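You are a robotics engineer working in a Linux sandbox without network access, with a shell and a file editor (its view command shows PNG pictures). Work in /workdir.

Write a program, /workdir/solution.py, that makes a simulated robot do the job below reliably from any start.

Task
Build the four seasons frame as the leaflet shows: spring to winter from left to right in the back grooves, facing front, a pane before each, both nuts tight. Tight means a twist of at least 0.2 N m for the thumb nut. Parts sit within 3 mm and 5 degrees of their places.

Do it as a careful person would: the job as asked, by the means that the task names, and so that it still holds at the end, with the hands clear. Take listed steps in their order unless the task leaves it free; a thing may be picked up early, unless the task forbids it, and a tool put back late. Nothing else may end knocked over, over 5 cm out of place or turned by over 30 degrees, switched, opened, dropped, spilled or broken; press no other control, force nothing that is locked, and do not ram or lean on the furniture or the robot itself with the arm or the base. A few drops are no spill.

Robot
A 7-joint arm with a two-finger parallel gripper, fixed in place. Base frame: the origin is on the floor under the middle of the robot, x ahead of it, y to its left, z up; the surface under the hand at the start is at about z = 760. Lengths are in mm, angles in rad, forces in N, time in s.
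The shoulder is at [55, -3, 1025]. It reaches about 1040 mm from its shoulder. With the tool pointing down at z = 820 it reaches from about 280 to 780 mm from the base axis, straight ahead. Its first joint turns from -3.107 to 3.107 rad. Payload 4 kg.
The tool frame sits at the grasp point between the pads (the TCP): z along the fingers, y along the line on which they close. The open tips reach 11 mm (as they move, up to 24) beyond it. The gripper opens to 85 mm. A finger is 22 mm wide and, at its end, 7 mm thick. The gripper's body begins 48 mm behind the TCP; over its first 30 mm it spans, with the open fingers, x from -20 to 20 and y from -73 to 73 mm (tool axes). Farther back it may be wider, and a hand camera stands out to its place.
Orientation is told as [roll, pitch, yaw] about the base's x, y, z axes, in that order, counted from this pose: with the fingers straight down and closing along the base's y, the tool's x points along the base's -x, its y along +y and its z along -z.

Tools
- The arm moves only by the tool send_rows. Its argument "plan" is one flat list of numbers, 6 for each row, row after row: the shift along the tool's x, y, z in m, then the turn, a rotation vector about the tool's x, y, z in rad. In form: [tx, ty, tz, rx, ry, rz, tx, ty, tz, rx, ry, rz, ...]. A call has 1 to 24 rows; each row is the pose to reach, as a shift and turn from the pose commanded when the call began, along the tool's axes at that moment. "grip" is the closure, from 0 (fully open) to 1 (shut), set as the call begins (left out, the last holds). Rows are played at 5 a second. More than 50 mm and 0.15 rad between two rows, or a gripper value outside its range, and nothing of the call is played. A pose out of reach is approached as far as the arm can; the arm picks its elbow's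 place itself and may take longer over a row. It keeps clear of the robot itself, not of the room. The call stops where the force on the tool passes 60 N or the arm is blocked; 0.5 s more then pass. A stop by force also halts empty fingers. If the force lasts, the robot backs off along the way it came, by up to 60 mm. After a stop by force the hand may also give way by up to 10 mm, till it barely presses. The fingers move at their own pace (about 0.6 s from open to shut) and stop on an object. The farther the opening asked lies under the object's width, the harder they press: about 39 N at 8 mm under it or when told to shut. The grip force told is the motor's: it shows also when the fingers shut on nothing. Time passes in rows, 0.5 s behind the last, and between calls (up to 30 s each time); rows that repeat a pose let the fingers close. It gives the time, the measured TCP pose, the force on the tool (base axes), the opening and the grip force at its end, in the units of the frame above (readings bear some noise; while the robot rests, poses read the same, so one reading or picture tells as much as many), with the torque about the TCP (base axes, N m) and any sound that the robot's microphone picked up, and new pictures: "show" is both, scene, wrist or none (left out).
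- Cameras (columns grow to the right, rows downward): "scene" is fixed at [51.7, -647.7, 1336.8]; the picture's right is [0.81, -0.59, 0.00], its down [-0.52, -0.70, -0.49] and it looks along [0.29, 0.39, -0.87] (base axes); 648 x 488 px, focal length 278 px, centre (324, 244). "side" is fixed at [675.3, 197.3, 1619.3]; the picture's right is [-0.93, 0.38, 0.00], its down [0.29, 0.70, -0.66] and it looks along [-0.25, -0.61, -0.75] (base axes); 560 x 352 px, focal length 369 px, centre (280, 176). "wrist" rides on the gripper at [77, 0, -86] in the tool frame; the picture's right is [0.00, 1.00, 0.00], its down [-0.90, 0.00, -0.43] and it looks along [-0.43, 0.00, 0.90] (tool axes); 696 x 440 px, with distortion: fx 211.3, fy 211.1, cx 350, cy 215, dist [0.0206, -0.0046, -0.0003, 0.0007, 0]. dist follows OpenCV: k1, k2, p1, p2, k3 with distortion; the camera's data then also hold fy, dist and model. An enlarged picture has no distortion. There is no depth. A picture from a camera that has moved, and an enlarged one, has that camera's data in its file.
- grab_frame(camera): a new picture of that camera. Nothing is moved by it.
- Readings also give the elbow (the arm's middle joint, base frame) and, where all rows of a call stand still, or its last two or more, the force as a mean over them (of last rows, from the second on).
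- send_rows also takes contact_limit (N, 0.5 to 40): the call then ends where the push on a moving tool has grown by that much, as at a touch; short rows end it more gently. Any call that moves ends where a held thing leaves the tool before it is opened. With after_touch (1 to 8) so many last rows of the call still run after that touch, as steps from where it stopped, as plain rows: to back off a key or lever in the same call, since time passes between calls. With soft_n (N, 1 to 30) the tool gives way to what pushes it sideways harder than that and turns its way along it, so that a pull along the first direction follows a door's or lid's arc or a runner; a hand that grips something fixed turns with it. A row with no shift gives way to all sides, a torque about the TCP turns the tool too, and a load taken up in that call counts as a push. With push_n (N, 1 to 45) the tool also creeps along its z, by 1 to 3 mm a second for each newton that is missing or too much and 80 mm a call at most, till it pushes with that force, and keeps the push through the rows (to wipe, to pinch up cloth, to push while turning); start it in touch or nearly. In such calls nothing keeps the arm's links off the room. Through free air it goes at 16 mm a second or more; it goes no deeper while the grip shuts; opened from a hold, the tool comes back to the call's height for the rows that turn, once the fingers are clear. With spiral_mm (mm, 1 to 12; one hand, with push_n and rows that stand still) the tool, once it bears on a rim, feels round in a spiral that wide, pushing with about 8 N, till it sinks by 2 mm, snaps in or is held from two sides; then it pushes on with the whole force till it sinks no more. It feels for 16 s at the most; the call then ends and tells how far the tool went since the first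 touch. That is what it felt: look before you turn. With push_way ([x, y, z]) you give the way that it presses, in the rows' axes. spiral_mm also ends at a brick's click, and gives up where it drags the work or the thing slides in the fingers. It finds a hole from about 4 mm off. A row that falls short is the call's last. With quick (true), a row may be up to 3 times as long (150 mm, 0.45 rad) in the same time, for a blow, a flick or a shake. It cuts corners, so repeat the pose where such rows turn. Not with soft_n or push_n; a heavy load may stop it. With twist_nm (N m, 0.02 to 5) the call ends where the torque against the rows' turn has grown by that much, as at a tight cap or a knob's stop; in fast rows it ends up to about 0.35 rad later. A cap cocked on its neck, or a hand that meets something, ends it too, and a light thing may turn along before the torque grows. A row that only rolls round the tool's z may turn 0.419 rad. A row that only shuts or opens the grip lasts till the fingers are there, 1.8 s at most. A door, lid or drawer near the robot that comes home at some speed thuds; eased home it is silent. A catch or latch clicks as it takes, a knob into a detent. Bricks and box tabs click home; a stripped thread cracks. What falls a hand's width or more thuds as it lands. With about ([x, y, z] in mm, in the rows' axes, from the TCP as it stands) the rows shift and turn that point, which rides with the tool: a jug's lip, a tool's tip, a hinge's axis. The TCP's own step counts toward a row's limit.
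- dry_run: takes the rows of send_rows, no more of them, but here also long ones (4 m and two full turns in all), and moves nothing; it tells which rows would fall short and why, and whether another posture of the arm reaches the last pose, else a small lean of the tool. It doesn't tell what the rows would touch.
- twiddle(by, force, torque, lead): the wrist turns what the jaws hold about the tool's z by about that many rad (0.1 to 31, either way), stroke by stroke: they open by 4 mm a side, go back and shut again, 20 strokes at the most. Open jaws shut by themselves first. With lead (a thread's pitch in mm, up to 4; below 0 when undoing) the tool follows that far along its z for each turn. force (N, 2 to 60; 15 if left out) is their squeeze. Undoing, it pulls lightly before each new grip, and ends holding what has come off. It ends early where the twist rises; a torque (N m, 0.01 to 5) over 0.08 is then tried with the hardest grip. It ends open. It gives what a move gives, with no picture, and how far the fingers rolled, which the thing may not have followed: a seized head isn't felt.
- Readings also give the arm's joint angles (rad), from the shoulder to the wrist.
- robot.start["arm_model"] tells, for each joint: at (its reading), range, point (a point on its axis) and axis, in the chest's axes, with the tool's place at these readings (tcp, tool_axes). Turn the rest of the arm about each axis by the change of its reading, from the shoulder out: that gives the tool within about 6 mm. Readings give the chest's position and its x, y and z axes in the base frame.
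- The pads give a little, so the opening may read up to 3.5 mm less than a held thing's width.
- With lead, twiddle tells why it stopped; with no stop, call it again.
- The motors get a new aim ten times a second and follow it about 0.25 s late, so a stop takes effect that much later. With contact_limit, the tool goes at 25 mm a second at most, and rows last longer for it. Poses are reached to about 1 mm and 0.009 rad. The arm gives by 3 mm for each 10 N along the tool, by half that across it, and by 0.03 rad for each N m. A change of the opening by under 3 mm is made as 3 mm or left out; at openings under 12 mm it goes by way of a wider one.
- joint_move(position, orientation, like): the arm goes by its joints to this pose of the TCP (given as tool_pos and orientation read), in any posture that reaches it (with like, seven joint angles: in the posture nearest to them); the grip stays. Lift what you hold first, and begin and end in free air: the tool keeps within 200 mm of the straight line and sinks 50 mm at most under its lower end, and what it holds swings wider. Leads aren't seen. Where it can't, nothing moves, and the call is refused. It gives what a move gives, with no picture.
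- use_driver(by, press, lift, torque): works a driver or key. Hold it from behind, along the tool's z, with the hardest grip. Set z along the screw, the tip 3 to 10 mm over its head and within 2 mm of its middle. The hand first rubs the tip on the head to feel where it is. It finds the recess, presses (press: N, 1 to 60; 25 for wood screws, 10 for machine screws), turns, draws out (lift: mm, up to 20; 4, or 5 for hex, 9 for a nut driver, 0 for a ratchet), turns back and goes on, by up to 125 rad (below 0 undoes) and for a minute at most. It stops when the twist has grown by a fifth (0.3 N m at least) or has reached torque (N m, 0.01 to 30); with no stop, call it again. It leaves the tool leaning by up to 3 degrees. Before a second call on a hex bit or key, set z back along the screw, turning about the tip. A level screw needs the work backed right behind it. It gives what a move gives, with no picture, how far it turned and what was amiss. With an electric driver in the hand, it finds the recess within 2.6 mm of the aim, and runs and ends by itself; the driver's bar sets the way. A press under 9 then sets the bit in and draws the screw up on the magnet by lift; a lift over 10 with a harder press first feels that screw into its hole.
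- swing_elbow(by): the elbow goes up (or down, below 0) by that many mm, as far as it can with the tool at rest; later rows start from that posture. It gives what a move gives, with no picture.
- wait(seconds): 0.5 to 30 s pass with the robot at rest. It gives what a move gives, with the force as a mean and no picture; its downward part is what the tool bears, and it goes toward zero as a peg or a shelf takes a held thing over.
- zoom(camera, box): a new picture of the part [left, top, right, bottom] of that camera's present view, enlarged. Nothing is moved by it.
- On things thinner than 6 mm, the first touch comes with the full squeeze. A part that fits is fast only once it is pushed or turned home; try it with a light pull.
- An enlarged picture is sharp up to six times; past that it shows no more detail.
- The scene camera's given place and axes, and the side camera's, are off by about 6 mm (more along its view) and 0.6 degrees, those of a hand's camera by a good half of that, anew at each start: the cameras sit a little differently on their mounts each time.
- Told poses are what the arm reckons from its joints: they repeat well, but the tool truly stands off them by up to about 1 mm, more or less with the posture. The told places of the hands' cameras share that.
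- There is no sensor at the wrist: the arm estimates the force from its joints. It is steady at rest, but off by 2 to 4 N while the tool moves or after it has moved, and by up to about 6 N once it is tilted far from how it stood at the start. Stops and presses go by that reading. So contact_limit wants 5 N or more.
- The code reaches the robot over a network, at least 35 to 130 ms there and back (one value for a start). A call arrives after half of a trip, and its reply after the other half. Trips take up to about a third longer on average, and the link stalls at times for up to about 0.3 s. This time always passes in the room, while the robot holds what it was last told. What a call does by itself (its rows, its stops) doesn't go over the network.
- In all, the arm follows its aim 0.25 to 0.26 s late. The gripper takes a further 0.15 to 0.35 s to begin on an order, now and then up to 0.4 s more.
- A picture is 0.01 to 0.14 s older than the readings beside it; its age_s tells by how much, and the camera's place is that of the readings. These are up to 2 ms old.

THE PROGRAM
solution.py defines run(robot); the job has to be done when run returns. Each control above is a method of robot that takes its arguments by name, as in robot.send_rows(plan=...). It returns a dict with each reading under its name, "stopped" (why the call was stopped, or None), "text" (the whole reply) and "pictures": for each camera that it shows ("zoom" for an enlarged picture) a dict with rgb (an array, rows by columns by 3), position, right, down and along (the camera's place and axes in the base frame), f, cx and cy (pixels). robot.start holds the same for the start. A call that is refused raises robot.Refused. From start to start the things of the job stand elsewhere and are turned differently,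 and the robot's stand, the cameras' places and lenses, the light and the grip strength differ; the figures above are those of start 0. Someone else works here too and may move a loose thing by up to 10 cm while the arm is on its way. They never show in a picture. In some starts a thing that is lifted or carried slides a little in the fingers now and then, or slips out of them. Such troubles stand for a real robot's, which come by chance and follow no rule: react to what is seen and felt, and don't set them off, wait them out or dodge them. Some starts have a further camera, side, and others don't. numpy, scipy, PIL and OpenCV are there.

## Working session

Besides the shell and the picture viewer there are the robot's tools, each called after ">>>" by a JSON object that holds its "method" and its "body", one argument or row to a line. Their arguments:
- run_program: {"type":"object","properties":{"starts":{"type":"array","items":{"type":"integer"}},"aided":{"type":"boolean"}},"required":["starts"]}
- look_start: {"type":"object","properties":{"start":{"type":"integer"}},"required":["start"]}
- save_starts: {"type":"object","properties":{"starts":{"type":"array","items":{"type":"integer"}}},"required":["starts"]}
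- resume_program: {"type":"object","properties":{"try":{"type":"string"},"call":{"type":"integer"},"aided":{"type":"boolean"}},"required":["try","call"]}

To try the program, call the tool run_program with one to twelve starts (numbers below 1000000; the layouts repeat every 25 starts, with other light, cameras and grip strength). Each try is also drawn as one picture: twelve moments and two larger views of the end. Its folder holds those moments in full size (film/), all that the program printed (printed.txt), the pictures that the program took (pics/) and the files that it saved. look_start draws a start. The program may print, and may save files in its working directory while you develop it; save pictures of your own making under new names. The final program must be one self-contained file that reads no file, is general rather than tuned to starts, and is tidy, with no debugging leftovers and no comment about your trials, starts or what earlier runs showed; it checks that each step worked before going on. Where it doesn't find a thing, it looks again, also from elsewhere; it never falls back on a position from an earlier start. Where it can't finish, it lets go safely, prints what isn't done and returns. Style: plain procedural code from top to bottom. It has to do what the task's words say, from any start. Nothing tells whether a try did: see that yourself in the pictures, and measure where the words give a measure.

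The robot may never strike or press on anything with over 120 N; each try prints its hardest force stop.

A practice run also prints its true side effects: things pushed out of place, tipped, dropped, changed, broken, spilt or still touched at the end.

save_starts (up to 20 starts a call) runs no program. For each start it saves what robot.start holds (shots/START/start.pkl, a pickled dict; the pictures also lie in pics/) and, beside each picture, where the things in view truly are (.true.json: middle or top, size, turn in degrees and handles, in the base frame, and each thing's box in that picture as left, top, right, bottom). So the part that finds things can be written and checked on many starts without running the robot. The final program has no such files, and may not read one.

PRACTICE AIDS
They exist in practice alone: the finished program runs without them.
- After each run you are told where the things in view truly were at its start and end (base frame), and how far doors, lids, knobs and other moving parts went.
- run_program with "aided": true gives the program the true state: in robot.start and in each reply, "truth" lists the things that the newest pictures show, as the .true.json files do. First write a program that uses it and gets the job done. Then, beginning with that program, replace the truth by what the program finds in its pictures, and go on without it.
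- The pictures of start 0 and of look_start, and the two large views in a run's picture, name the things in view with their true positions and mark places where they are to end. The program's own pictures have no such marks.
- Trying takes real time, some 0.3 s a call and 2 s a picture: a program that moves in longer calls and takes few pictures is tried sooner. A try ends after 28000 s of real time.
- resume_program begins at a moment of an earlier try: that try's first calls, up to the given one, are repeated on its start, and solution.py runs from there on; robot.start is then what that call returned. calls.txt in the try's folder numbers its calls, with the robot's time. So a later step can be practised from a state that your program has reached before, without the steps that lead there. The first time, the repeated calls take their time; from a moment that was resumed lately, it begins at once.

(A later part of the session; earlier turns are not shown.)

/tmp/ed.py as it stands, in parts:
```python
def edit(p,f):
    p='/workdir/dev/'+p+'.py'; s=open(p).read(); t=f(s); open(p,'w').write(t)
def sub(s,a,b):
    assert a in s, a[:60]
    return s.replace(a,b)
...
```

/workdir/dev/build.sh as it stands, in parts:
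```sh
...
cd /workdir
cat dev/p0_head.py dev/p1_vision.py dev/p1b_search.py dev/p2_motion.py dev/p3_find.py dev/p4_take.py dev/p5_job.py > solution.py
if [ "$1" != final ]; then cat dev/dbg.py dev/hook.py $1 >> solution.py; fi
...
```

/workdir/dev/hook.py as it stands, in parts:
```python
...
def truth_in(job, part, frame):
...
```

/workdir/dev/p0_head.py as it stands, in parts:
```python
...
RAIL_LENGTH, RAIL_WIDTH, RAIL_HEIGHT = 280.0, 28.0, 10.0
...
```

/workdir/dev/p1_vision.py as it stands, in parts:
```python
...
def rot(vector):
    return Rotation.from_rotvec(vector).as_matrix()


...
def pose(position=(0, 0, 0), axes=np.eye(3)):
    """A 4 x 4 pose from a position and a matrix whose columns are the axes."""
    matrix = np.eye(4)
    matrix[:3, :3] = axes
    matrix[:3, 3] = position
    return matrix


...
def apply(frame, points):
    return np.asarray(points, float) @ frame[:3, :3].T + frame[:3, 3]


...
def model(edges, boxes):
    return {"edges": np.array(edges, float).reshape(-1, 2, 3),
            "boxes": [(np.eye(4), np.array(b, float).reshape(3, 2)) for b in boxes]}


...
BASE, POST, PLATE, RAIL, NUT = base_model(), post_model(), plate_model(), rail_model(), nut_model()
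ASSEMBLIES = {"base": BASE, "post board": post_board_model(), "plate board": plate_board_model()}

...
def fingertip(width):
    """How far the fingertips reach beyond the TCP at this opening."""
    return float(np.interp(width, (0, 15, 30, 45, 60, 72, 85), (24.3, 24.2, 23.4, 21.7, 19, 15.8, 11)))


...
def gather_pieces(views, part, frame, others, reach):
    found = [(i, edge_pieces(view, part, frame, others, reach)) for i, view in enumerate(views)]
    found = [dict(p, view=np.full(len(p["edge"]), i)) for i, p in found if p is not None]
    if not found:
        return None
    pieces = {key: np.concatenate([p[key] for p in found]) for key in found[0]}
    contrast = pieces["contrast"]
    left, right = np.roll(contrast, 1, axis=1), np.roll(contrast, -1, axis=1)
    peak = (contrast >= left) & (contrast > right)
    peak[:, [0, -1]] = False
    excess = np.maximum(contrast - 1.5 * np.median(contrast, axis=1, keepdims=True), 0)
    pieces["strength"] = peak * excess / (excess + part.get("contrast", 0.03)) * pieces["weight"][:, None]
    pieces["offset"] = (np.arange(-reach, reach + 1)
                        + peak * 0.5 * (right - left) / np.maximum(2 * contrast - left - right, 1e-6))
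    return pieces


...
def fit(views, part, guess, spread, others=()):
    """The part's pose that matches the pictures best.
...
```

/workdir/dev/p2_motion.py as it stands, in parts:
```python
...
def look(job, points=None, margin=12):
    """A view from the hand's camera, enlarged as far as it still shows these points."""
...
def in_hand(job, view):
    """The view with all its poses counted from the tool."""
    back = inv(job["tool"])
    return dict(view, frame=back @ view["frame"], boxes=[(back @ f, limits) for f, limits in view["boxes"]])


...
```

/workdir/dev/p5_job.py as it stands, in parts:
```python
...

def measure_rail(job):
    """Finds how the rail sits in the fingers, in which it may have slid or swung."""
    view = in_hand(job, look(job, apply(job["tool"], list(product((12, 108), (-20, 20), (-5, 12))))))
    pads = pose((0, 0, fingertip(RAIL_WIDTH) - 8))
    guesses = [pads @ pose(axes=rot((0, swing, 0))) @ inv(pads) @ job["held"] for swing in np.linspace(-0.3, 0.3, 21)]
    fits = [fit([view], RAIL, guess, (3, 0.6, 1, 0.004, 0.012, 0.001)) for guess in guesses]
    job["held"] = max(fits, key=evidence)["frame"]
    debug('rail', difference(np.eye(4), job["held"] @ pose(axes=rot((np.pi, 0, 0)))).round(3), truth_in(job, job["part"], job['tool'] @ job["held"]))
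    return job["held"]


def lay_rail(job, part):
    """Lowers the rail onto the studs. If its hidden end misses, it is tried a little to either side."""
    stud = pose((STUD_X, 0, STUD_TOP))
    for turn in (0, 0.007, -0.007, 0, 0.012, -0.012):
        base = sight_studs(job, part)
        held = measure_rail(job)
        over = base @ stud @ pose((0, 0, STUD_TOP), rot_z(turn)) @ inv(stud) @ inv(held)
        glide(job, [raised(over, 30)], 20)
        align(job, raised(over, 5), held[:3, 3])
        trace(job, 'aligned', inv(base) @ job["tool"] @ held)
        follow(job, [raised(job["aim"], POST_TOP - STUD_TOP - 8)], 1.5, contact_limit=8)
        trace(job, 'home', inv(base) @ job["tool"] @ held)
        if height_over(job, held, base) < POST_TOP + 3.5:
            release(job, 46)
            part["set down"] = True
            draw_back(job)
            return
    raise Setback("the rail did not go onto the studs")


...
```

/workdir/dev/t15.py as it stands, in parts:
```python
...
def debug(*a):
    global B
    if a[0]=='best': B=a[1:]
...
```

```bash
cd /workdir; cat dev/ed.py; cat > /tmp/e.py <<'EOF'
exec(open('/workdir/dev/ed.py').read())
def f(s):
    s=sub(s,'part.get("contrast", 0.03)','0.03')
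    s=sub(s,'''ASSEMBLIES = {''','''RAIL_END = model([((55, y, 9.3), (138, y, 9.3)) for y in (-14, 14)] + [((140, -13, 9.3), (140, 13, 9.3))], [])
ASSEMBLIES = {''')
    return s
edit('p1_vision',f)
def f(s):
    a=s.index('def measure_rail'); b=s.index('def lay_rail')
    return s[:a]+'''def measure_rail(job):
    """Finds how the rail sits in the fingers. If it has slid or swung, the outline of its near end tells how."""
    views = [in_hand(job, look(job, apply(job["tool"], list(product((12, 108), (-20, 20), (-5, 12))))))]
    narrow, wide = (3, 0.4, 2, 0.006, 0.02, 0.002), (5, 0.6, 4, 0.002, 0.08, 0.002)
    found = fit(views, RAIL, job["held"], narrow)
    if found["quality"] < 0.8:
        pads = pose((0, 0, fingertip(RAIL_WIDTH) - 8))
        guesses = [pads @ pose((0, 0, drop), rot((0, swing, 0))) @ inv(pads) @ job["held"]
                   for swing in (-0.2, 0, 0.2) for drop in (0, 8)]
        ends = [fit(views, RAIL_END, fit(views, RAIL_END, guess, wide)["frame"], narrow) for guess in guesses]
        found = max(found, fit(views, RAIL, max(ends, key=evidence)["frame"], narrow), key=evidence)
    job["held"] = found["frame"]
    debug('rail', found["quality"], truth_in(job, job["part"], job['tool'] @ job["held"]))
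    return job["held"]


'''+s[b:]
edit('p5_job',f)
EOF
python3 /tmp/e.py
cat dev/p3_find.py
```

```text
def edit(p,f):
    p='/workdir/dev/'+p+'.py'; s=open(p).read(); t=f(s); open(p,'w').write(t)
def sub(s,a,b):
    assert a in s, a[:60]
    return s.replace(a,b)
def cut(s,a,b,new):
    i=s.index(a); j=s.index(b,i) if b else len(s); return s[:i]+new+s[j:]


# ---------------------------------------------------------------- finding the things

def top_view(view, height, cell, half_size):
    """The view's features redrawn on a level plane below its camera, and that map's corner."""
    corner = view["frame"][:2, 3] - half_size
    steps = np.arange(0, 2 * half_size, cell)
    points = np.stack(np.broadcast_arrays(corner[0] + steps, corner[1] + steps[:, None], height), axis=-1)
    seen = in_sight(view, points, [])
    return sample(view["features"], project(view, points)), seen, corner


def rectangles(view, height, length, width, tint, cell=3.0, half_size=660.0, count=4):
    """The likeliest poses of a level rectangle of this size, judged by the contrast along its sides.

    tint weighs brightness, redness and yellowness so that the rectangle stands out from its ground.
    """
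    chart, seen, corner = top_view(view, height, cell, half_size)
    seen = cv2.erode(seen.astype(np.uint8), np.ones((7, 7), np.uint8))
    chart = cv2.GaussianBlur(chart @ np.array(tint, np.float32), (0, 0), 1.2)
    slope_y, slope_x = (np.gradient(chart, axis=a) * seen for a in (0, 1))
    size = len(chart)
    spans = (int(round(length / cell / 2)), int(round(width / cell / 2)))
    candidates = []
    for angle in np.radians(np.arange(0, 180, 2)):
        warp = cv2.getRotationMatrix2D((size / 2, size / 2), np.degrees(angle), 1)
        cos, sin = float(np.cos(angle)), float(np.sin(angle))
        score = 0
        for axis, slope in enumerate((cos * slope_x + sin * slope_y, cos * slope_y - sin * slope_x)):
            window = (1, spans[1]) if axis == 0 else (spans[0], 1)
            side = cv2.blur(cv2.warpAffine(slope / (np.abs(slope) + 0.04), warp, (size, size)), window)
            for sign in (-1, 1):
                for along in (-spans[1 - axis] // 2, spans[1 - axis] // 2):
                    score = score + sign * np.roll(side, (sign * spans[axis], along), (1 - axis, axis))
        peaks = (score == cv2.dilate(score, np.ones((15, 15), np.uint8))) & (score > max(2.0, 0.7 * score.max()))
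        for row, column in np.argwhere(peaks):
            spot = corner + cell * cv2.invertAffineTransform(warp) @ (column, row, 1)
            candidates.append((score[row, column], pose((*spot, height), rot_z(angle))))
    chosen = []
    for _, frame in sorted(candidates, key=lambda c: -c[0]):
        if len(chosen) < count and all(np.linalg.norm(frame[:2, 3] - f[:2, 3]) > width / 2 for f in chosen):
            chosen.append(frame)
    return chosen


def assembly(job, name, without=None):
    """The model of the base or of a board with the parts that are on it now."""
    parts = [p for p in job["parts"] if p is not without]
    if name == "base":
        return combined((BASE, np.eye(4)), *[(p["model"], p["seat"]) for p in parts if p["state"] == "built"])
    return combined((ASSEMBLIES[name], np.eye(4)),
                    *[(p["model"], p["place"]) for p in parts if p["board"] == name and p["state"] == "stored"])


def known_boxes(job, without=None):
    """The boxes of the table, and of the base and the boards with all that is on them."""
    table = (job["base"], np.array([(-700, 700), (-175, 600), (-BASE_HEIGHT - 40, -BASE_HEIGHT)]))
    return [table] + [box for name in ASSEMBLIES for box in placed_boxes(assembly(job, name, without), job[name])]


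def survey_pose(direction, radius=450.0, height=420.0):
    """A high pose from which the hand's camera looks straight down."""
    return tool_pose((radius * np.cos(direction), radius * np.sin(direction), TABLE_Z + height), direction, 0.44)


def find_assembly(job, name, view):
    """The pose of the base or of a board in a survey view, or None."""
    shape = assembly(job, name)
    height = TABLE_Z + (BASE_HEIGHT if name == "base" else BOARD_HEIGHT)
    length, width = 2 * shape["edges"][:4, 0, :2].max(0)
    best = {"quality": 0.0}
    guesses = rectangles(view, height, length, width, (0, -0.5, -0.5) if name == "base" else (-1, 0, 0))
    for guess in ([job[name]] if name in job else []) + guesses:
        close = look(job, corners(shape, guess))
        for frame in (guess, turned_round(guess)):
            found = fit([close], shape, frame, (6, 6, 3, 0.004, 0.004, 0.025))
            if found["count"] > 30 and found["quality"] > best["quality"]:
                best = found
        if best["quality"] > (0.33 if name in job else 0.4):
            return levelled(best["frame"], height)
    return None


def survey(job):
    """Finds the base and the boards that are missing, from above and if need be from several places."""
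    missing = job["missing"]
    for direction, radius in ((-0.75, 450), (-0.35, 480), (-1.15, 480), (-0.75, 350), (0.05, 450), (-1.5, 450)):
        travel(job, survey_pose(direction, radius), grip=0.0)
        view = look(job)
        for name in list(missing):
            frame = find_assembly(job, name, view)
            if frame is not None:
                reversed_ = name in job and frame[:2, 0] @ job[name][:2, 0] < 0
                job[name] = turned_round(frame) if reversed_ else frame
                missing.remove(name)
        if not missing:
            return
    raise Setback("the %s was not found" % " and the ".join(missing))


def sight_assembly(job, name, views, spread, others=()):
    """Measures the base or a board anew in some views. Tells whether it is still about where it was."""
    found = fit(views, assembly(job, name), job[name], spread, others)
    if found["quality"] > 0.3 and found["quality"] * found["count"] > 6:
        job[name] = levelled(found["frame"], job[name][2, 3])
        return True
    return False


def gone(job, name):
    """Notes that the base or a board has to be sought anew, and gives the setback to raise."""
    job["missing"] = [name]
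    return Setback("the %s is not where it was" % name)


def calibrate(job):
    """Views the base from several sides, and works out its pose and how the hand's camera truly sits."""
    base = job["base"]
    sightings = []
    for spot, turn, pitch in (((0, 0, 230), 1.57, 0.0), ((0, 0, 175), 3.0, 0.0), ((0, -60, 190), 1.57, -0.35),
                              ((-70, 0, 160), 0.0, 0.0), ((40, 0, 175), -0.9, 0.0), ((-30, 0, 260), 0.0, 0.3),
                              ((60, 0, 170), 0.0, -0.3)):
        azimuth = heading(job["base"]) + turn
        glide(job, [tool_pose(apply(base, spot), azimuth, pitch)])
        view = look(job, corners(BASE, base))
        found = fit([view], BASE, base, (5, 5, 3, 0.008, 0.008, 0.015))
        if found["quality"] > 0.35:
            sightings.append((view, found))
    if len(sightings) < 5:
        raise Setback("the base was not seen well enough")

    def misses(x):
        parts = [x / (3, 3, 3, 0.006, 0.006, 0.006, 10, 10, 0.5, 0.001, 0.001, 0.1)]
        for view, found in sightings:
            pieces = found["pieces"]
            seen = project(dict(view, frame=shifted(view["frame"], x[:6])), apply(shifted(base, x[6:]), pieces["points"]))
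            miss = ((seen - found["matches"]) * pieces["normal"]).sum(1) / pieces["scale"]
            parts.append(miss * np.sqrt(found["support"]) / 0.5)
        return np.concatenate(parts)

    x = least_squares(misses, np.zeros(12), loss="soft_l1", x_scale="jac").x
    job["correction"] = shifted(job["correction"], x[:6])
    job["base"] = levelled(shifted(base, x[6:]), base[2, 3])


def patch_colour(view, frame, xs, zs):
    """The median colour of a patch on a picture's face."""
    grid = np.stack(np.broadcast_arrays(np.array(xs, float), -1.5, np.array(zs, float)[:, None]), axis=-1)
    return np.median(sample(view["rgb"], project(view, apply(frame, grid))).reshape(-1, 3), axis=0) + 1.0


def face_print(view, frame, boxes):
    """The colours on a grid over a picture's face, and which of them the view shows."""
    points = apply(frame, [(x, -1.6, z) for x in range(-26, 27, 2) for z in range(24, 85, 2)])
    seen = in_sight(view, points, list(boxes) + placed_boxes(PLATE, frame))
    return sample(view["features"], project(view, points)), seen


def likeness(part, views, frame, boxes):
    """How well, up to 1, the views show a picture's face with the picture in this pose."""
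    best = 0.0
    for view in views:
        colours, seen = face_print(view, frame, boxes)
        if seen.mean() > 0.4:
            first, second = (c[seen] - c[seen].mean(0) for c in (colours, part["print"]))
            best = max(best, np.sum(first * second) / (np.linalg.norm(first) * np.linalg.norm(second) + 1e-6))
    return best


def read_seasons(job):
    """Looks at the pictures from their front, names each by the colour of its tree and gives it its seat."""
    pictures = [p for p in job["parts"] if p["name"] == "picture"]
    shape = assembly(job, "plate board")
    for board in (job["plate board"], turned_round(job["plate board"])):
        travel(job, camera_pose(job, apply(board, (48, -170, 330)), heading(job["base"])))
        board = fit([look(job, corners(shape, board))], shape, board, (6, 6, 3, 0.002, 0.002, 0.012))["frame"]
        frames = [board @ p["place"] for p in pictures]
        view = look(job, np.concatenate([corners(PLATE, f) for f in frames]))
        trees = np.log([patch_colour(view, f, range(-13, 14), range(48, 71))
                        / patch_colour(view, f, (-26, -25, -24, 24, 25, 26), range(45, 81)) for f in frames])
        gaps = trees[:, None] - np.log(list(SEASONS.values()))
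        gaps = np.linalg.norm(gaps - 0.7 * gaps.mean(2, keepdims=True), axis=2)
        rows, columns = linear_sum_assignment(gaps)
        debug('season gaps', gaps.round(2).tolist())
        if gaps[rows, columns].mean() < 0.3:
            job["plate board"] = levelled(board, job["plate board"][2, 3])
            for picture, frame, column in zip(pictures, frames, columns):
                picture.update(season=list(SEASONS)[column], seat=pose((BAYS[column], GROOVE_Y, 0)))
                picture["print"] = face_print(view, frame, [])[0]
            return
    raise Setback("the pictures could not be told apart")


def sight_stored(job, part):
    """Looks at a part on its board from close by and tells its pose."""
    name = part["board"]
    frame = facing_out(job[name] @ part["place"]) if part["name"] == "rail" else job[name] @ part["place"]
    eye = np.r_[apply(frame, (50, -45, 0))[:2], TABLE_Z + 270]
    travel(job, camera_pose(job, eye, heading(frame)), grip=closure(50))
    view = look(job, corners(part["model"], frame), 30)
    place = inv(job[name]) @ frame
    if not sight_assembly(job, name, [view], (4, 4, 2, 0.002, 0.002, 0.012)):
        raise gone(job, name)
    part.update({"state": "loose", "last seen": job[name] @ place})
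    found = fit([view], part["model"], part["last seen"], (0.7, 0.5, 0.4, 0.015, 0.004, 0.01), known_boxes(job))
    return found["frame"] if found["quality"] > 0.3 else find_loose(job, part)


def facing_out(frame):
    """The pose, turned round if need be, so that its x axis leads away from the robot."""
    return frame if frame[:2, 0] @ frame[:2, 3] > 0 else turned_round(frame)


def post_end_for_end(views, frame, boxes):
    """A post's pose with its tenon at the right end. Only its short edges tell the ends apart."""
    short = dict(POST, edges=POST["edges"][np.linalg.norm(POST["edges"][:, 1] - POST["edges"][:, 0], axis=1) < 50])
    fits = [fit(views, short, frame @ twin @ pose((0, 0, shift)), (0.3, 0.3, 3, 0.003, 0.003, 0.01), boxes)
            for twin in POST["twins"][::2] for shift in (-TENON, 0, TENON)]
    debug('ends', [(round(f["quality"], 2), f["count"]) for f in fits])
    return max(fits, key=lambda f: evidence(f) * (corners(POST, f["frame"])[:, 2].min() > TABLE_Z - 4))["frame"]


def twin_of(part, views, frame, boxes):
    """Among the poses that look alike in outline, the one that a part most likely has."""
    frames = [frame @ twin for twin in part["model"]["twins"]]
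    if part["name"] == "post":
        return post_end_for_end(views, frame, boxes)
    if part["name"] != "picture":
        return max(frames, key=lambda f: f[2, 2])
    scores = [likeness(part, views, f, boxes) for f in frames]
    debug('likeness', np.round(scores, 2))
    if max(scores) > 0.5:
        return frames[np.argmax(scores)]
    eye = np.mean([view["frame"][:3, 3] for view in views], axis=0)
    hidden = [f for f in frames if apply(inv(f), eye)[1] > -70]
    last = part["last seen"]
    return min(hidden, key=lambda f: np.linalg.norm((f - last)[:2, 3]) + f[2, 3] - 20 * f[:3, 1] @ last[:3, 1])


def resting(shape, frame, boxes):
    """The nearest pose in which a part touches the table, base or board close under it without sinking in."""
    slabs = [box for box in boxes if np.ptp(box[1], axis=1)[:2].min() > 60]
    spread = np.array([1, 1, 1, 0.03, 0.03, 0.03])
    points, middle = bulk_points(shape), pose(shape["bulk"].mean(1))
    up = frame[2, :3]
    slant = np.cross(np.round(up), up)
    if np.linalg.norm(slant) < 0.05 and np.abs(up).max() > 0.99:
        frame = frame @ middle @ pose(axes=rot(slant)) @ inv(middle)

    def misses(step):
        gaps = box_gaps(apply(shifted(frame, step * spread), points), slabs)
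        return np.r_[step, 3 * np.minimum(gaps, 0), 3 * np.clip(gaps.min(), 0, 4)]

    return shifted(frame, least_squares(misses, np.zeros(6), max_nfev=30).x * spread)


def is_vacant(job, part, frame):
    """Whether a part can have this pose: it does not run through known things, nor is it where one of its like is."""
    shape = part["model"]
    middle, ends = shape["bulk"].mean(1), list(product(*shape["bulk"]))

    def distance(other, axes):
        return cdist(apply(frame, ends)[:, :axes], apply(other, ends)[:, :axes]).min(1).max()

    if all(distance(slot, 2) > 2.5 for slot in empty_slots(job, part)):
        for other in job["parts"]:
            if other["model"] is shape and other["state"] != "loose":
                known = job["base"] @ other["seat"] if other["state"] == "built" else job[other["board"]] @ other["place"]
                if distance(known, 3) < 14:
                    return False
    inside = apply(frame, middle + 0.3 * (bulk_points(shape) - middle))
    return np.mean(box_gaps(inside, known_boxes(job)[1:]) < 0) < 0.3


def credit(job, shape, found):
    """The evidence for a loose part's fit, which dwindles as the part would sink into the table or the frame."""
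    solids = known_boxes(job)[:1] + placed_boxes(assembly(job, "base"), job["base"])
    gap = box_gaps(apply(found["frame"], bulk_points(shape)), solids).min()
    return evidence(found) * np.exp(min(gap + 3, 0) / 1.5)


def empty_slots(job, part):
    """The poses that a part would have in each empty mortise, groove or holder that it fits."""
    alike = [p for p in job["parts"] if p["model"] is part["model"]]
    return ([job["base"] @ p["seat"] for p in alike if p["state"] != "built"]
            + [job[p["board"]] @ p["place"] for p in alike if p["state"] != "stored"])


def match_loose(job, part, views, guesses):
    """The pose of a loose part that some close views show, or None."""
    shape, boxes = part["model"], known_boxes(job)
    sizes = np.ptp(shape["bulk"], axis=1)
    spread = np.r_[np.maximum(3, sizes / 45), np.where(sizes == sizes.max(), 0.08, 3 / sizes.max())]
    twins = shape["twins"][::2] if part["name"] == "post" else shape["twins"][:1]

    def merit(found):
        return credit(job, shape, found) * is_vacant(job, part, found["frame"])

    def matches(frames):
        return [fit(views, shape, frame @ twin, share * spread, boxes)
                for frame, twin, share in product(frames, twins, (1, 0.25))]

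    best = max(matches(guesses), key=merit)
    if best["quality"] < 0.5:
        best = max([best] + matches(search_views(views, shape, boxes, 3.5)), key=merit)
    best = max(best, fit(views, shape, best["frame"], spread / 3, boxes), key=merit)
    debug('best', round(best["quality"], 2), best["count"], round(merit(best), 1))
    if best["quality"] < 0.41 or merit(best) < 8:
        return None
    return resting(shape, twin_of(part, views, best["frame"], boxes), boxes)


def sight_loose(job, part, guesses):
    """Looks closely where a loose part is thought to be and tells its pose, or None if it isn't there."""
    zone = np.concatenate([corners(part["model"], guesses[0] @ twin) for twin in part["model"]["twins"]])
    height = max(290, zone[:, 2].max() - TABLE_Z + 170)
    views = look_around(job, zone, ((-60, -70, 0.2), (-60, 70, 0.2), (60, 0, 0.2)), height)
    return match_loose(job, part, views, guesses)


def search_around(job, part, spot, eyes):
    """Looks for a loose part round a spot, first widely and then closely where it seems to be. Tells its pose or None."""
    shape = part["model"]
    zone = np.r_[spot[:2], TABLE_Z + 20] + [(x, y, 0) for x in (-130, 130) for y in (-130, 130)]
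    views = look_around(job, zone, eyes, 350)
    for name in ASSEMBLIES:
        sight_assembly(job, name, views, (4, 4, 1, 0.002, 0.002, 0.012))
    boxes = known_boxes(job)
    guesses = [g for g in search_views(views, shape, boxes, 1.8) + empty_slots(job, part) if is_vacant(job, part, g)]
    fits = [fit(views, shape, guess, (1, 1, 1, 0.015, 0.015, 0.015), boxes) for guess in guesses]
    fits.sort(key=lambda found: -credit(job, shape, found))
    debug('ranked', [(f["frame"][:3, 3].round().tolist(), round(float(f["quality"]), 2), f["count"]) for f in fits[:5]])
    guesses = [found["frame"] for found in fits if found["quality"] > 0.25]
    for _ in range(2):
        if not guesses:
            break
        middles = carried(guesses, shape["bulk"].mean(1)[None])[:, 0]
        near = np.linalg.norm(middles - middles[0], axis=1) < 40
        frame = sight_loose(job, part, np.array(guesses)[near][:4])
        if frame is not None:
            return frame
        guesses = list(np.array(guesses)[~near])
    return None


def find_loose(job, part):
    """The pose of a part that is out of its place: it is sought where it was last, then all over the work."""
    frame = sight_loose(job, part, [part["last seen"]]) if part.pop("set down", False) else None
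    near = [part["last seen"][:3, 3], job["base"][:3, 3]]
    far = [apply(job["base"], (x, y, 0)) for x, y in ((-270, -40), (270, -40), (0, 130), (-270, 130), (270, 130))]
    searches = list(product(near, (FRONT_EYES, REAR_EYES))) + list(product(far, [FRONT_EYES]))
    while frame is None:
        if not searches:
            raise Setback("a %s was not found" % part["name"])
        frame = search_around(job, part, *searches.pop(0))
    part["last seen"] = frame
    debug('found', part['name'], truth_in(job, part, frame))
    return frame


def brass_spots(view, height, cell=1.5, half_size=390.0):
    """Places of nut-sized spots that are yellower or shine brighter than all round them, the clearest first."""
    chart, seen, corner = top_view(view, height, cell, half_size)
    shifts = [(round(22 / cell * np.sin(a)), round(22 / cell * np.cos(a))) for a in np.arange(12) * np.pi / 6]
    score = 0
    for tint in ((0, 0.3, 1), (0.5, 0, -0.5)):
        level = cv2.GaussianBlur(chart @ np.array(tint, np.float32), (0, 0), 4.5 / cell)
        ring = np.sort([np.roll(level, shift, (0, 1)) for shift in shifts], axis=0)[-3]
        score = np.maximum(score, cv2.GaussianBlur(level - ring, (0, 0), 3 / cell) * seen)
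    peaks = np.argwhere((score == cv2.dilate(score, np.ones((21, 21), np.uint8))) & (score > 0.12))
    peaks = sorted(peaks, key=lambda p: -score[tuple(p)])[:6]
    debug('spots', [((corner + cell * p[::-1]).round().tolist(), round(float(score[tuple(p)]), 2)) for p in peaks])
    return [np.r_[corner + cell * p[::-1], height] for p in peaks]


def match_nut(job, views, centre):
    """The pose of a nut with its middle near centre, or None. It may lean, and lie either way up.

    Its outline alone hardly tells which way up it is, so a pose also has to rest on what is under it.
    """
    boxes = known_boxes(job)

    def match(guess, slack, give):
        found = fit(views, NUT, guess, (slack, slack, slack, give, give, 0))
        found = fit(views, NUT, found["frame"], (1, 1, 1, give / 2, give / 2, 0))
        gap = box_gaps(corners(NUT, found["frame"]), boxes).min()
        score = found["quality"] + 0.1 * (give < 0.1) - 0.1 * np.clip(abs(gap) - 1, 0, 3) * (len(views) > 1)
        return score * (found["count"] > 24), found["frame"]

    def best_of(turns, give):
        guesses = [pose(centre, rot(turn)) @ pose((0, 0, NUT_HEIGHT / 2)) for turn in turns]
        frame = max((match(guess, 3, give) for guess in guesses), key=lambda m: m[0])[1]
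        return [match(frame @ twin, 1, give) for twin in NUT["twins"][::2]]

    matches = best_of([(0, 0, 0), (np.pi, 0, 0)], 0.005)
    if max(score for score, _ in matches) < 0.62:
        leaning = best_of([tilt * rot_z(k * np.pi / 4)[0] for tilt in (0.3, 0.9, 1.5) for k in range(8)], 0.2)
        matches += [(score, frame) for score, frame in leaning if abs(frame[2, 2]) < 0.99]
    debug('matches', [(round(float(q), 2), round(np.degrees(lean(f)))) for q, f in matches])
    return max(matches + [(0.4, None)], key=lambda m: m[0])[1]


def nut_middle(frame):
    return apply(frame, (0, 0, -NUT_HEIGHT / 2))


def around(point, radius):
    return point + radius * np.r_[np.eye(3), -np.eye(3)]


def sight_nut(job, centre):
    """Looks at a nut from two sides and tells its pose, or None if there is none."""
    height = max(265, centre[2] - TABLE_Z + 170)
    return match_nut(job, look_around(job, around(centre, 22), ((35, -60, 0), (35, 60, 0)), height), centre)


def nut_spots(job, view):
    """Where the middles of loose nuts may be: on the table, a board, the base or the rail."""
    boxes, eye = known_boxes(job), view["frame"][:3, 3]
    studs = apply(job["base"], [(x, 0, 0) for x in (-STUD_X, STUD_X)])
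    spots = []
    for spot in brass_spots(view, TABLE_Z + 13):
        for height in (NUT_TOP + BASE_HEIGHT - 3, BASE_HEIGHT + 9, 13):
            centre = eye + (spot - eye) * (eye[2] - TABLE_Z - height) / (eye[2] - spot[2])
            if box_gaps(centre - (0, 0, 13), boxes) < 1 and in_sight(view, centre, boxes):
                if cdist([centre[:2]], studs[:, :2]).min() > 12:
                    spots.append(centre)
                break
    return spots


def find_nut(job):
    """The pose of a loose nut, and the places of other spots that may be nuts."""
    eyes = [apply(job["post board"], spot) for spot in ((-20, -60, 330), (-80, -20, 400), (-20, 60, 400))]
    eyes += [apply(job["base"], (x, y, 380)) for x, y in ((80, -90), (80, 90), (-150, -90), (-150, 90), (420, -60))]
    for eye in eyes:
        travel(job, camera_pose(job, eye, np.arctan2(eye[1], eye[0]), 0.3), grip=0.0)
        spots = nut_spots(job, look(job))
        for centre in spots:
            frame = match_nut(job, [look(job, around(centre, 25))], centre)
            if frame is not None:
                frame = sight_nut(job, nut_middle(frame))
                if frame is not None:
                    return frame, [s for s in spots if s is not centre]
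                break
    raise Setback("a thumb nut was not found")
```

```bash
cd /workdir; cat dev/p4_take.py
```

```text
# ---------------------------------------------------------------- gripping, carrying and setting down

def grasp_costs(job, tools, width, boxes, reach=EASY_REACH):
    """How awkward it is to close or open the fingers on a width at each tool pose; infinite if it can't be done."""
    tools = np.asarray(tools)
    costs = np.full(len(tools), np.inf)
    able = np.flatnonzero(-tools[:, 2, 2] > np.cos(STEEPEST))
    able = able[workable(job, tools[able], reach) & workable(job, raised(tools[able], 20), reach)
                & workable(job, within_reach(job, raised(tools[able], 130)))] if len(able) else able
    able = able[hand_gaps(tools[able], width, boxes).min(1) > -1.6]
    tools = tools[able]
    backs = [tools @ pose((0, 0, -back)) for back in np.linspace(3, APPROACH, 4)]
    gaps = np.min([hand_gaps(way, width + PLAY, boxes) for way in backs + [raised(backs[-1], 40)]]
                  + [hand_gaps(raised(tools, height), width, boxes) for height in (20, 55)], axis=0)
    behind_work = carried(inv(job["base"]) @ tools, hand_balls(width)[:, :3])[..., 1].max(1) - 170
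    cost = (0.2 * np.sum(np.maximum(4 - gaps, 0) ** 2, axis=1) + 0.3 * np.maximum(behind_work, 0)
            + 8 * np.arccos(np.clip(-tools[:, 2, 2], -1, 1)) ** 2)
    costs[able] = np.where(gaps.min(1) > 0.5, cost, np.inf)
    return costs


def grasps_from_above(point, azimuth):
    """Tool poses with the shut fingertips at a point, the most upright first."""
    return [tool_pose(point, azimuth, pitch) @ pose((0, 0, -fingertip(0)))
            for pitch in np.radians(sorted(range(-32, 33, 2), key=abs))]


def usual_grasp(job, part, frame):
    """The tool pose on a standing part from which it can go straight into the frame, or None."""
    if lean(frame) > 0.15:
        return None
    point, width = USUAL_GRIPS[part["name"]]
    azimuth = heading(frame) + np.pi * (abs(wrap(heading(frame) - bearing(frame))) > 2.5)
    for lift, reach in product((0, 4.5), (EASY_REACH, FULL_REACH)):
        tools = [raised(t, lift + 6 * abs(t[2, 0])) for t in grasps_from_above(apply(frame, point), azimuth)]
        for tool, cost in zip(tools, grasp_costs(job, tools, width, known_boxes(job), reach)):
            if np.isfinite(cost):
                return tool
    return None


def repeat_costs(part, tools):
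    """Costs that rise as tool poses come near those with which a part was missed."""
    marks = carried(tools, HAND_MARKS)
    return sum(50 * np.exp(-np.linalg.norm(marks - apply(tool, HAND_MARKS), axis=2).max(1) / 15) for tool in part["tried"])


def close_on(job, part, grasp, width):
    """Brings the open fingers round a part, shuts them and makes sure that they hold it."""
    part["tried"].append(grasp)
    follow(job, [grasp, grasp], 10, contact_limit=12)
    if np.linalg.norm(difference(grasp, job["tool"])[:3]) > 3.5 or abs(set_opening(job, 0) - width) > 2.4:
        trace(job, 'missed', inv(grasp) @ job["tool"])
        raise Setback("the fingers did not get round a %s" % part["name"])
    part["tried"].clear()


def take(job, part, frame, grasp, width):
    """Grips a part that lies at frame and lifts it a little; one that stands askew is first eased upright."""
    travel(job, within_reach(job, grasp @ pose((0, 0, -APPROACH))), grip=closure(width + PLAY))
    close_on(job, part, grasp, width)
    held = inv(job["tool"]) @ frame
    trace(job, 'gripped', held)
    across = held[:3, np.argmax(np.abs(held[1, :3]))]
    pads = pose((0, 0, fingertip(width) - 10))
    held = pads @ pose(axes=rot(np.cross(across * np.sign(across[1]), (0, 1, 0)))) @ inv(pads) @ held
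    held[1, 3] -= apply(held, part["model"]["bulk"].mean(1))[1]
    job.update({"held": held, "hold width": job["width"]})
    if 0.03 < lean(frame) < 0.15 and part["name"] != "rail":
        follow(job, [levelled(frame, frame[2, 3]) @ inv(frame) @ job["aim"]] * 3)
    follow(job, [raised(job["aim"], 20)], 8)


def view_held(job, part):
    return in_hand(job, look(job, corners(part["model"], job["tool"] @ job["held"]), 15))


def measure_held(job, part, rest, slack):
    """Finds how a part sits in the fingers: its height by a touch with the part at rest, its lean from two pictures.

    slack tells how far, in mm, the part may have moved sideways between the fingers.
    """
    hover = raised(rest, 22) @ inv(job["held"])
    travel(job, hover)
    views = [view_held(job, part)]
    glide(job, [raised(hover, -8)], 10)
    if not touch(job, 26):
        raise Setback("a %s is not in the fingers as it was" % part["name"])
    frame = job["tool"] @ job["held"]
    debug('touch', round(rest[2, 3] - frame[2, 3], 2))
    job["held"] = inv(job["tool"]) @ raised(frame, rest[2, 3] - frame[2, 3])
    glide(job, [raised(rest, 14) @ inv(job["held"])], 10)
    views.append(view_held(job, part))
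    across, upward = np.abs(job["held"][1, :3]), np.abs(rest[2, :3])
    spread = np.r_[0.4 * across + 0.15 * upward + slack * np.maximum(1 - across - upward, 0),
                   0.006 + 0.014 * slack * across]
    job["held"] = fit(views, part["model"], job["held"], spread)["frame"]
    debug('truth', truth_in(job, part, job['tool'] @ job["held"]))
    return job["held"]


def height_over(job, held, frame):
    return (inv(frame) @ job["tool"] @ held)[2, 3]


def enter_corner_first(job, held, mouth, corner, play, tilt, press):
    """Dips a leading corner into an opening, slides it against the opening's side and sets the part upright.

    Tells whether the part has entered.
    """
    corner, tilt = np.array(corner, float), np.array(tilt)
    side = np.sign(corner)

    def tool_for(outward, depth, share):
        axes = rot(share * tilt)
        spot = corner + side * outward - (0, 0, depth)
        return mouth @ pose(spot - axes @ corner, axes) @ inv(held)

    glide(job, [tool_for(play - 1.8, -9, 1)], 20)
    align(job, tool_for(play - 1.8, -3, 1), apply(held, corner))
    trace(job, 'aligned', inv(mouth) @ job["tool"] @ held @ pose(corner))
    follow(job, [tool_for(play - 1.8, press, 1)], 2)
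    trace(job, 'dipped', inv(mouth) @ job["tool"] @ held @ pose(corner))
    follow(job, [tool_for(play + 2.2, press, 1)], 1)
    trace(job, 'slid', inv(mouth) @ job["tool"] @ held @ pose(corner))
    follow(job, [tool_for(play + 1.5, press + 0.5, 0.5), tool_for(play + 0.5, press + 1.5, 0.2),
                 tool_for(0, press + 3, 0)], 4)
    trace(job, 'upright', inv(mouth) @ job["tool"] @ held @ pose(corner))
    return height_over(job, held, mouth) < -press - 0.5


def free_table(job):
    """The middle of the free strip of table in front of the base."""
    return job["base"] @ pose((0, -100, -BASE_HEIGHT))


def half_inserted(job, part):
    """The pose of a plate that is deep enough in its grooves to be let go."""
    return raised(job["base"] @ part["seat"], POST_TOP - 28)


def resting_places(job, part, frame):
    """Poses in which a part can be let go, each with a cost for the work that then remains.

    A post is stood on its tenon, and the rail is put on its rests. A plate goes into its grooves, or across the tops
    of two posts, where the hand has room to take it by its end. Failing that, a part is laid on the free table.
    Places that would leave it much as it is at frame are left out.
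    """
    shape, name, base, strip = part["model"], part["name"], job["base"], free_table(job)
    middle, twins = shape["bulk"].mean(1), shape["twins"]

    def laid(cost, place, *turns):
        axes = np.linalg.multi_dot([np.eye(3)] * 2 + [rot(turn) for turn in turns])
        rests = [place @ pose(axes=axes) @ pose(-middle) @ twin for twin in twins]
        return [(cost, raised(rest, place[2, 3] - corners(shape, rest)[:, 2].min())) for rest in rests]

    about_y, about_z = np.eye(3)[1:] * np.pi / 2
    if name == "rail":
        rests = laid(0, job["post board"] @ part["place"])
        rests += [rest for place, slant in product((strip, job["post board"] @ part["place"]), (-0.9, 0.9))
                  for rest in laid(80, place, (slant, 0, 0))]
    elif name == "post":
        rests = [(0, strip @ pose((x, 15, 0), rot_z(k * np.pi / 6))) for x in (-80, 0, 80) for k in range(12)]
        rests += laid(80, strip, about_y) + laid(80, strip, about_y, about_z)
    else:
        extras = (0, 30) if name == "picture" else (0, 0, 0, 0)
        x, turn = (BAYS[2], -0.3) if (inv(base) @ job["plate board"])[0, 3] < 0 else (BAYS[1], np.pi + 0.3)
        rests = laid(50, base @ pose((x, 0, POST_TOP), rot_z(turn)), about_y, about_z)[:len(extras)]
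        rests += [rest for slant, spin in product((-0.55, 0.55), (0, 1))
                  for rest in laid(120, strip, (0, slant, 0), about_z, spin * about_y)]
        rests = [(cost + extras[1] * (rest[2, 1] > 0), rest) for cost, rest in rests]
        rests += [(extra, half_inserted(job, part) @ twin) for extra, twin in zip(extras, twins)]

    def alike(rest):
        shift = base[:3, :3].T @ (apply(rest, middle) - apply(frame, middle))
        return np.all(np.abs(shift) < (90, 15, 8)) and (name != "post" or rest[:3, 2] @ frame[:3, 2] > 0.95)

    return [(cost, rest) for cost, rest in rests if cost < 50 or not alike(rest)]


def best_rests(job, part, frame, grips, width):
    """For each grip (a tool pose in the part's frame), the cost of the best resting place, and that place."""
    extras, rests = (np.array(column) for column in zip(*resting_places(job, part, frame)))
    tools = np.concatenate([rest @ grips for rest in rests])
    costs = grasp_costs(job, tools, width, known_boxes(job)).reshape(len(rests), -1) + extras[:, None]
    return costs.min(0), rests[costs.argmin(0)]


def possible_grips(job, part, frame, kind):
    """The grips of one kind (tool poses in the part's frame) that the hand can take with the part at frame, and their costs."""
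    axis, width, points, least = kind
    grips, costs = [], []
    for side, angle, point, depth in product((1, -1), np.radians(range(0, 360, 15)), points, (0, 1.2, 5, 11)):
        across = side * np.eye(3)[axis]
        along = rot(angle * across) @ np.eye(3)[axis - 1]
        grips.append(pose(point + (least + depth - fingertip(width)) * along, np.c_[np.cross(across, along), across, along]))
        costs.append(-0.5 * depth)
    grips = np.array(grips)
    costs = np.where(hand_gaps(grips, width, part["model"]["boxes"]).min(1) > -0.6, costs, np.inf)
    costs += grasp_costs(job, frame @ grips, width, known_boxes(job)) + repeat_costs(part, frame @ grips)
    return grips[np.isfinite(costs)], costs[np.isfinite(costs)]


def plan_regrasp(job, part, frame):
    """The best way to take a part as it lies and to set it down more handily: (grasp, width, rest), or None."""
    best_cost, best = np.inf, None
    for kind in part["model"]["grips"]:
        grips, costs = possible_grips(job, part, frame, kind)
        if len(grips):
            more, rests = best_rests(job, part, frame, grips, kind[1])
            index = np.argmin(costs + more)
            debug('plan', kind[1], len(grips), round(costs[index], 1), round(more[index], 1))
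            if costs[index] + more[index] < best_cost:
                best_cost, best = costs[index] + more[index], (frame @ grips[index], kind[1], rests[index])
    return best


def plan_pinch(job, part, frame):
    """A less firm way to take a part, for moving it to the free table: (grasp, width), or None.

    The fingers may take it by its very end, and they close level even if it lies aslant between them.
    """
    shape = part["model"]
    middle, length = shape["bulk"].mean(1), np.argmax(np.ptp(shape["bulk"], axis=1))
    for axis, width, points, least in shape["grips"]:
        across, rise = frame[:3, axis], frame[2, axis]
        if abs(rise) < 0.42:
            turn = rot(np.cross(across, across * (1, 1, 0)) / np.sqrt(1 - rise ** 2))
            level = pose(apply(frame, middle) - (0, 0, abs(rise) * width / 2), turn @ frame[:3, :3]) @ pose(-middle)
            ends = [np.where(np.arange(3) == length, end, middle) for end in shape["bulk"][length] + (2, -2)]
            for places in (points, ends):
                grips, costs = possible_grips(job, part, level, (axis, width, places, least))
                if len(grips):
                    return level @ grips[np.argmin(costs)], width * (1 - 0.25 * rise ** 2)
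    return None


def lower(job, rest, height):
    """Lowers the held part from a height over rest until it bears on something, and takes the weight off again."""
    glide(job, [raised(rest, height) @ inv(job["held"])], 15)
    if touch(job, height + 6):
        follow(job, [raised(job["aim"], job["tool"][2, 3] - job["aim"][2, 3] + 0.3)] * 2)
    trace(job, 'down', inv(rest) @ job["tool"] @ job["held"])


def draw_back(job):
    """Draws the open hand back along its fingers, and up."""
    back = job["aim"] @ pose((0, 0, -APPROACH))
    follow(job, [back], 15)
    follow(job, [clear_above(job, back)])


def set_down(job, part, rest):
    """Carries the held part to a resting place, lets go of it there and draws the hand back."""
    for twin in part["model"]["twins"]:
        if part["model"] is PLATE and np.allclose(half_inserted(job, part) @ twin, rest):
            insert_plate(job, part, twin, 3.0)
            return
    measure_held(job, part, rest, 2.5)
    lower(job, rest, 4)
    release(job, job["width"] + PLAY)
    part["set down"] = True
    draw_back(job)


def lay_down(job, part):
    """Lays the held part onto the free table just as it hangs."""
    frame = job["tool"] @ job["held"]
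    points = np.r_[corners(part["model"], frame), apply(job["tool"], hand_balls(job["width"])[:6, :3])]
    rest = pose(free_table(job)[:3, 3] - (*points[:, :2].mean(0), points[:, 2].min())) @ frame
    travel(job, within_reach(job, raised(rest, 40) @ inv(job["held"])))
    lower(job, rest, 18)
    release(job, job["width"] + PLAY)
    draw_back(job)


def shove_moves(job, part, frame):
    """The level moves that are open to a part, those that bring it to the freest table first."""
    points, boxes = apply(frame, bulk_points(part["model"])), known_boxes(job)
    moves = []
    for angle, length in product(np.arange(12) * np.pi / 6, (15, 30, 60, 90)):
        way = rot_z(heading(job["base"]) + angle)[:, 0]
        swept = points + np.arange(5, length + 1, 2.5)[:, None, None] * way
        if box_gaps(swept + (0, 0, 1.5), boxes).min() > -0.5:
            ends = swept[-1] * (1, 1, 0) + (0, 0, TABLE_Z)
            room = sum(np.minimum(box_gaps(ends + (0, 0, height), boxes[1:]), enough).min()
                       for height, enough in ((3, 15), (14, 25), (75, 60)))
            astray = max(abs(apply(inv(job["base"]), ends.mean(0))[1] - 10) - 112, 0)
            repeats = sum(max(way @ earlier, 0) ** 4 for earlier in part["shoved"])
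            moves.append((room - 0.1 * length - 3 * astray - 10 * repeats, length * way))
    return [move for _, move in sorted(moves, key=lambda m: -m[0])]


def plan_shove(job, part, frame):
    """Where the shut fingers can go down beside a part, and the level move with which they can then shove it."""
    boxes, own = known_boxes(job), placed_boxes(part["model"], frame)
    points = apply(frame, bulk_points(part["model"]))
    hands, awkward = [], []
    for turn, slant in product(np.radians(range(-150, 151, 15)), ((0, 0), (0, 0.25), (0, -0.25), (0, 0.5), (0.3, 0), (-0.3, 0))):
        hand = tool_pose((0, 0, 0), heading(job["base"]) + np.pi / 2 + turn) @ pose(axes=rot((*slant, 0)))
        tips = apply(hand, [(x, y, fingertip(0)) for x in (-11, 11) for y in (-7, 7)])
        hands.append(pose(-tips[tips[:, 2] < tips[:, 2].min() + 0.1].mean(0)) @ hand)
        awkward.append(0.1 * abs(turn) + 10 * np.linalg.norm(slant))
    for move in shove_moves(job, part, frame):
        way = move / np.linalg.norm(move)
        aside, best_cost, best = (points - points.mean(0)) @ np.cross((0, 0, 1), way), np.inf, None
        for lane, back, sink in product(range(-30, 31, 10), (10, 15, 22), (0, 4, 9)):
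            inside = points[np.abs(aside - lane) < 6]
            if len(inside):
                spot = inside[np.argmin(inside @ (way + (0, 0, 0.5)))] - back * way
                tools = pose((*spot[:2], max(spot[2] - sink, points[:, 2].min()))) @ np.array(hands)
                able = np.flatnonzero(workable(job, tools) & workable(job, pose(move) @ tools))
                for shift, things in [((0, 0, z), own + boxes) for z in (1.6, 12, 40)] + [
                        (share * (move + (back - 7) * way) + (0, 0, 1.6), boxes) for share in (1, 0.2, 0.4, 0.6, 0.8)]:
                    able = able[hand_gaps(pose(shift) @ tools[able], 0, things).min(1) > 1]
                for index in able:
                    cost = awkward[index] + 0.2 * abs(lane) - 0.2 * sink - 0.1 * back
                    if cost < best_cost:
                        best_cost, best = cost, (tools[index], move + (back - 7) * way)
        if best is not None:
            return best
    raise Setback("a %s lies where the hand can't get at it" % part["name"])


def shove(job, part, frame):
    """Shoves a part that can't be gripped as it lies toward a freer place."""
    tool, move = plan_shove(job, part, frame)
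    debug('drag', (inv(job['base']) @ tool)[:3, 2:].T.round(1).tolist(), (job['base'][:3, :3].T @ move).round())
    part["shoved"].append(move / np.linalg.norm(move))
    part["tried"].clear()
    travel(job, raised(tool, 30), grip=1.0)
    follow(job, [raised(tool, 8)], 5, contact_limit=8)
    if touch(job, job["aim"][2, 3] - tool[2, 3] + 3):
        tool = raised(tool, job["tool"][2, 3] - tool[2, 3] + 0.7)
    trace(job, 'pressed', inv(tool) @ job["tool"])
    follow(job, [tool, tool])
    follow(job, [pose(move) @ tool], 4, contact_limit=10)
    trace(job, 'dragged', inv(tool) @ job["tool"])
    follow(job, [pose(-4 * part["shoved"][-1] + (0, 0, 2)) @ job["aim"]])
    part["last seen"] = pose(move) @ frame


def make_handy(job, part, frame):
    """Brings a part that has fallen or is hard to reach a step nearer to its usual grip."""
    if len(part["tried"]) < 4:
        plan = plan_regrasp(job, part, frame)
        if plan is not None:
            grasp, width, rest = plan
            debug('regrasp', width, 'tool z', (inv(job['base']) @ grasp)[:3, 2].round(2), 'rest', (inv(job['base']) @ rest)[:3, 2:].T.round(1).tolist(), (inv(job['base']) @ rest @ inv(frame) @ grasp)[:3, 2].round(2))
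            take(job, part, frame, grasp, width)
            set_down(job, part, rest)
            return
        plan = plan_pinch(job, part, frame)
        if plan is not None:
            debug('pinch', plan[1], (inv(job['base']) @ plan[0])[:3, 2:].T.round(1).tolist())
            take(job, part, frame, *plan)
            lay_down(job, part)
            return
    shove(job, part, frame)


def nut_boxes(spots):
    return [box for spot in spots for box in placed_boxes(NUT, pose(spot + (0, 0, 8)))]


def lay_nut_flat(job, spots):
    """Sets the held nut down, as nearly upright as the hand can turn it, on a part of the post board free of spots."""
    held = job["held"]
    pitch = np.clip(np.arctan2(held[0, 2], -held[2, 2]), *NUT_PITCHES)
    tools, costs = [], []
    for y, turn, share in product((-10, -50, 30), np.radians(range(-150, 151, 30)), (1, 0.7, 0)):
        place = job["post board"] @ pose((0, y, 1.2))
        tool = tool_pose(place[:3, 3], bearing(place) + turn, share * pitch) @ pose(-nut_middle(held))
        tools.append(raised(tool, place[2, 3] - lowest_point(job, tool)))
        crowding = sum(max(60 - np.linalg.norm((place[:3, 3] - spot)[:2]), 0) for spot in spots)
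        costs.append(crowding + 100 * (1 - share) * abs(pitch) + 0.1 * abs(turn))
    tool = tools[np.argmin(grasp_costs(job, tools, 2 * NUT_RADIUS, known_boxes(job) + nut_boxes(spots)) + costs)]
    travel(job, raised(tool, 18))
    follow(job, [tool, tool], 3, contact_limit=8)
    release(job, 40)
    draw_back(job)


def put_away(job, part, plainly):
    """Sets down the held part: in a handy place if there is one, else as it hangs onto the free table."""
    if part["name"] == "nut":
        lay_nut_flat(job, [])
        return
    frame = job["tool"] @ job["held"]
    costs, rests = best_rests(job, part, frame, inv(job["held"])[None], job["hold width"])
    if np.isfinite(costs[0]) and not plainly:
        set_down(job, part, rests[0])
    else:
        lay_down(job, part)


def let_go(job):
    """After a setback: sets down what the fingers still hold and brings the hand clear."""
    for attempt in range(4):
        try:
            job["aim"] = job["tool"]
            if job["held"] is not None:
                put_away(job, job["part"], attempt > 0)
            else:
                set_opening(job, job["width"] + PLAY)
                draw_back(job)
            return
        except (Setback, job["robot"].Refused) as trouble:
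            print("Setback while letting go:", trouble)
```

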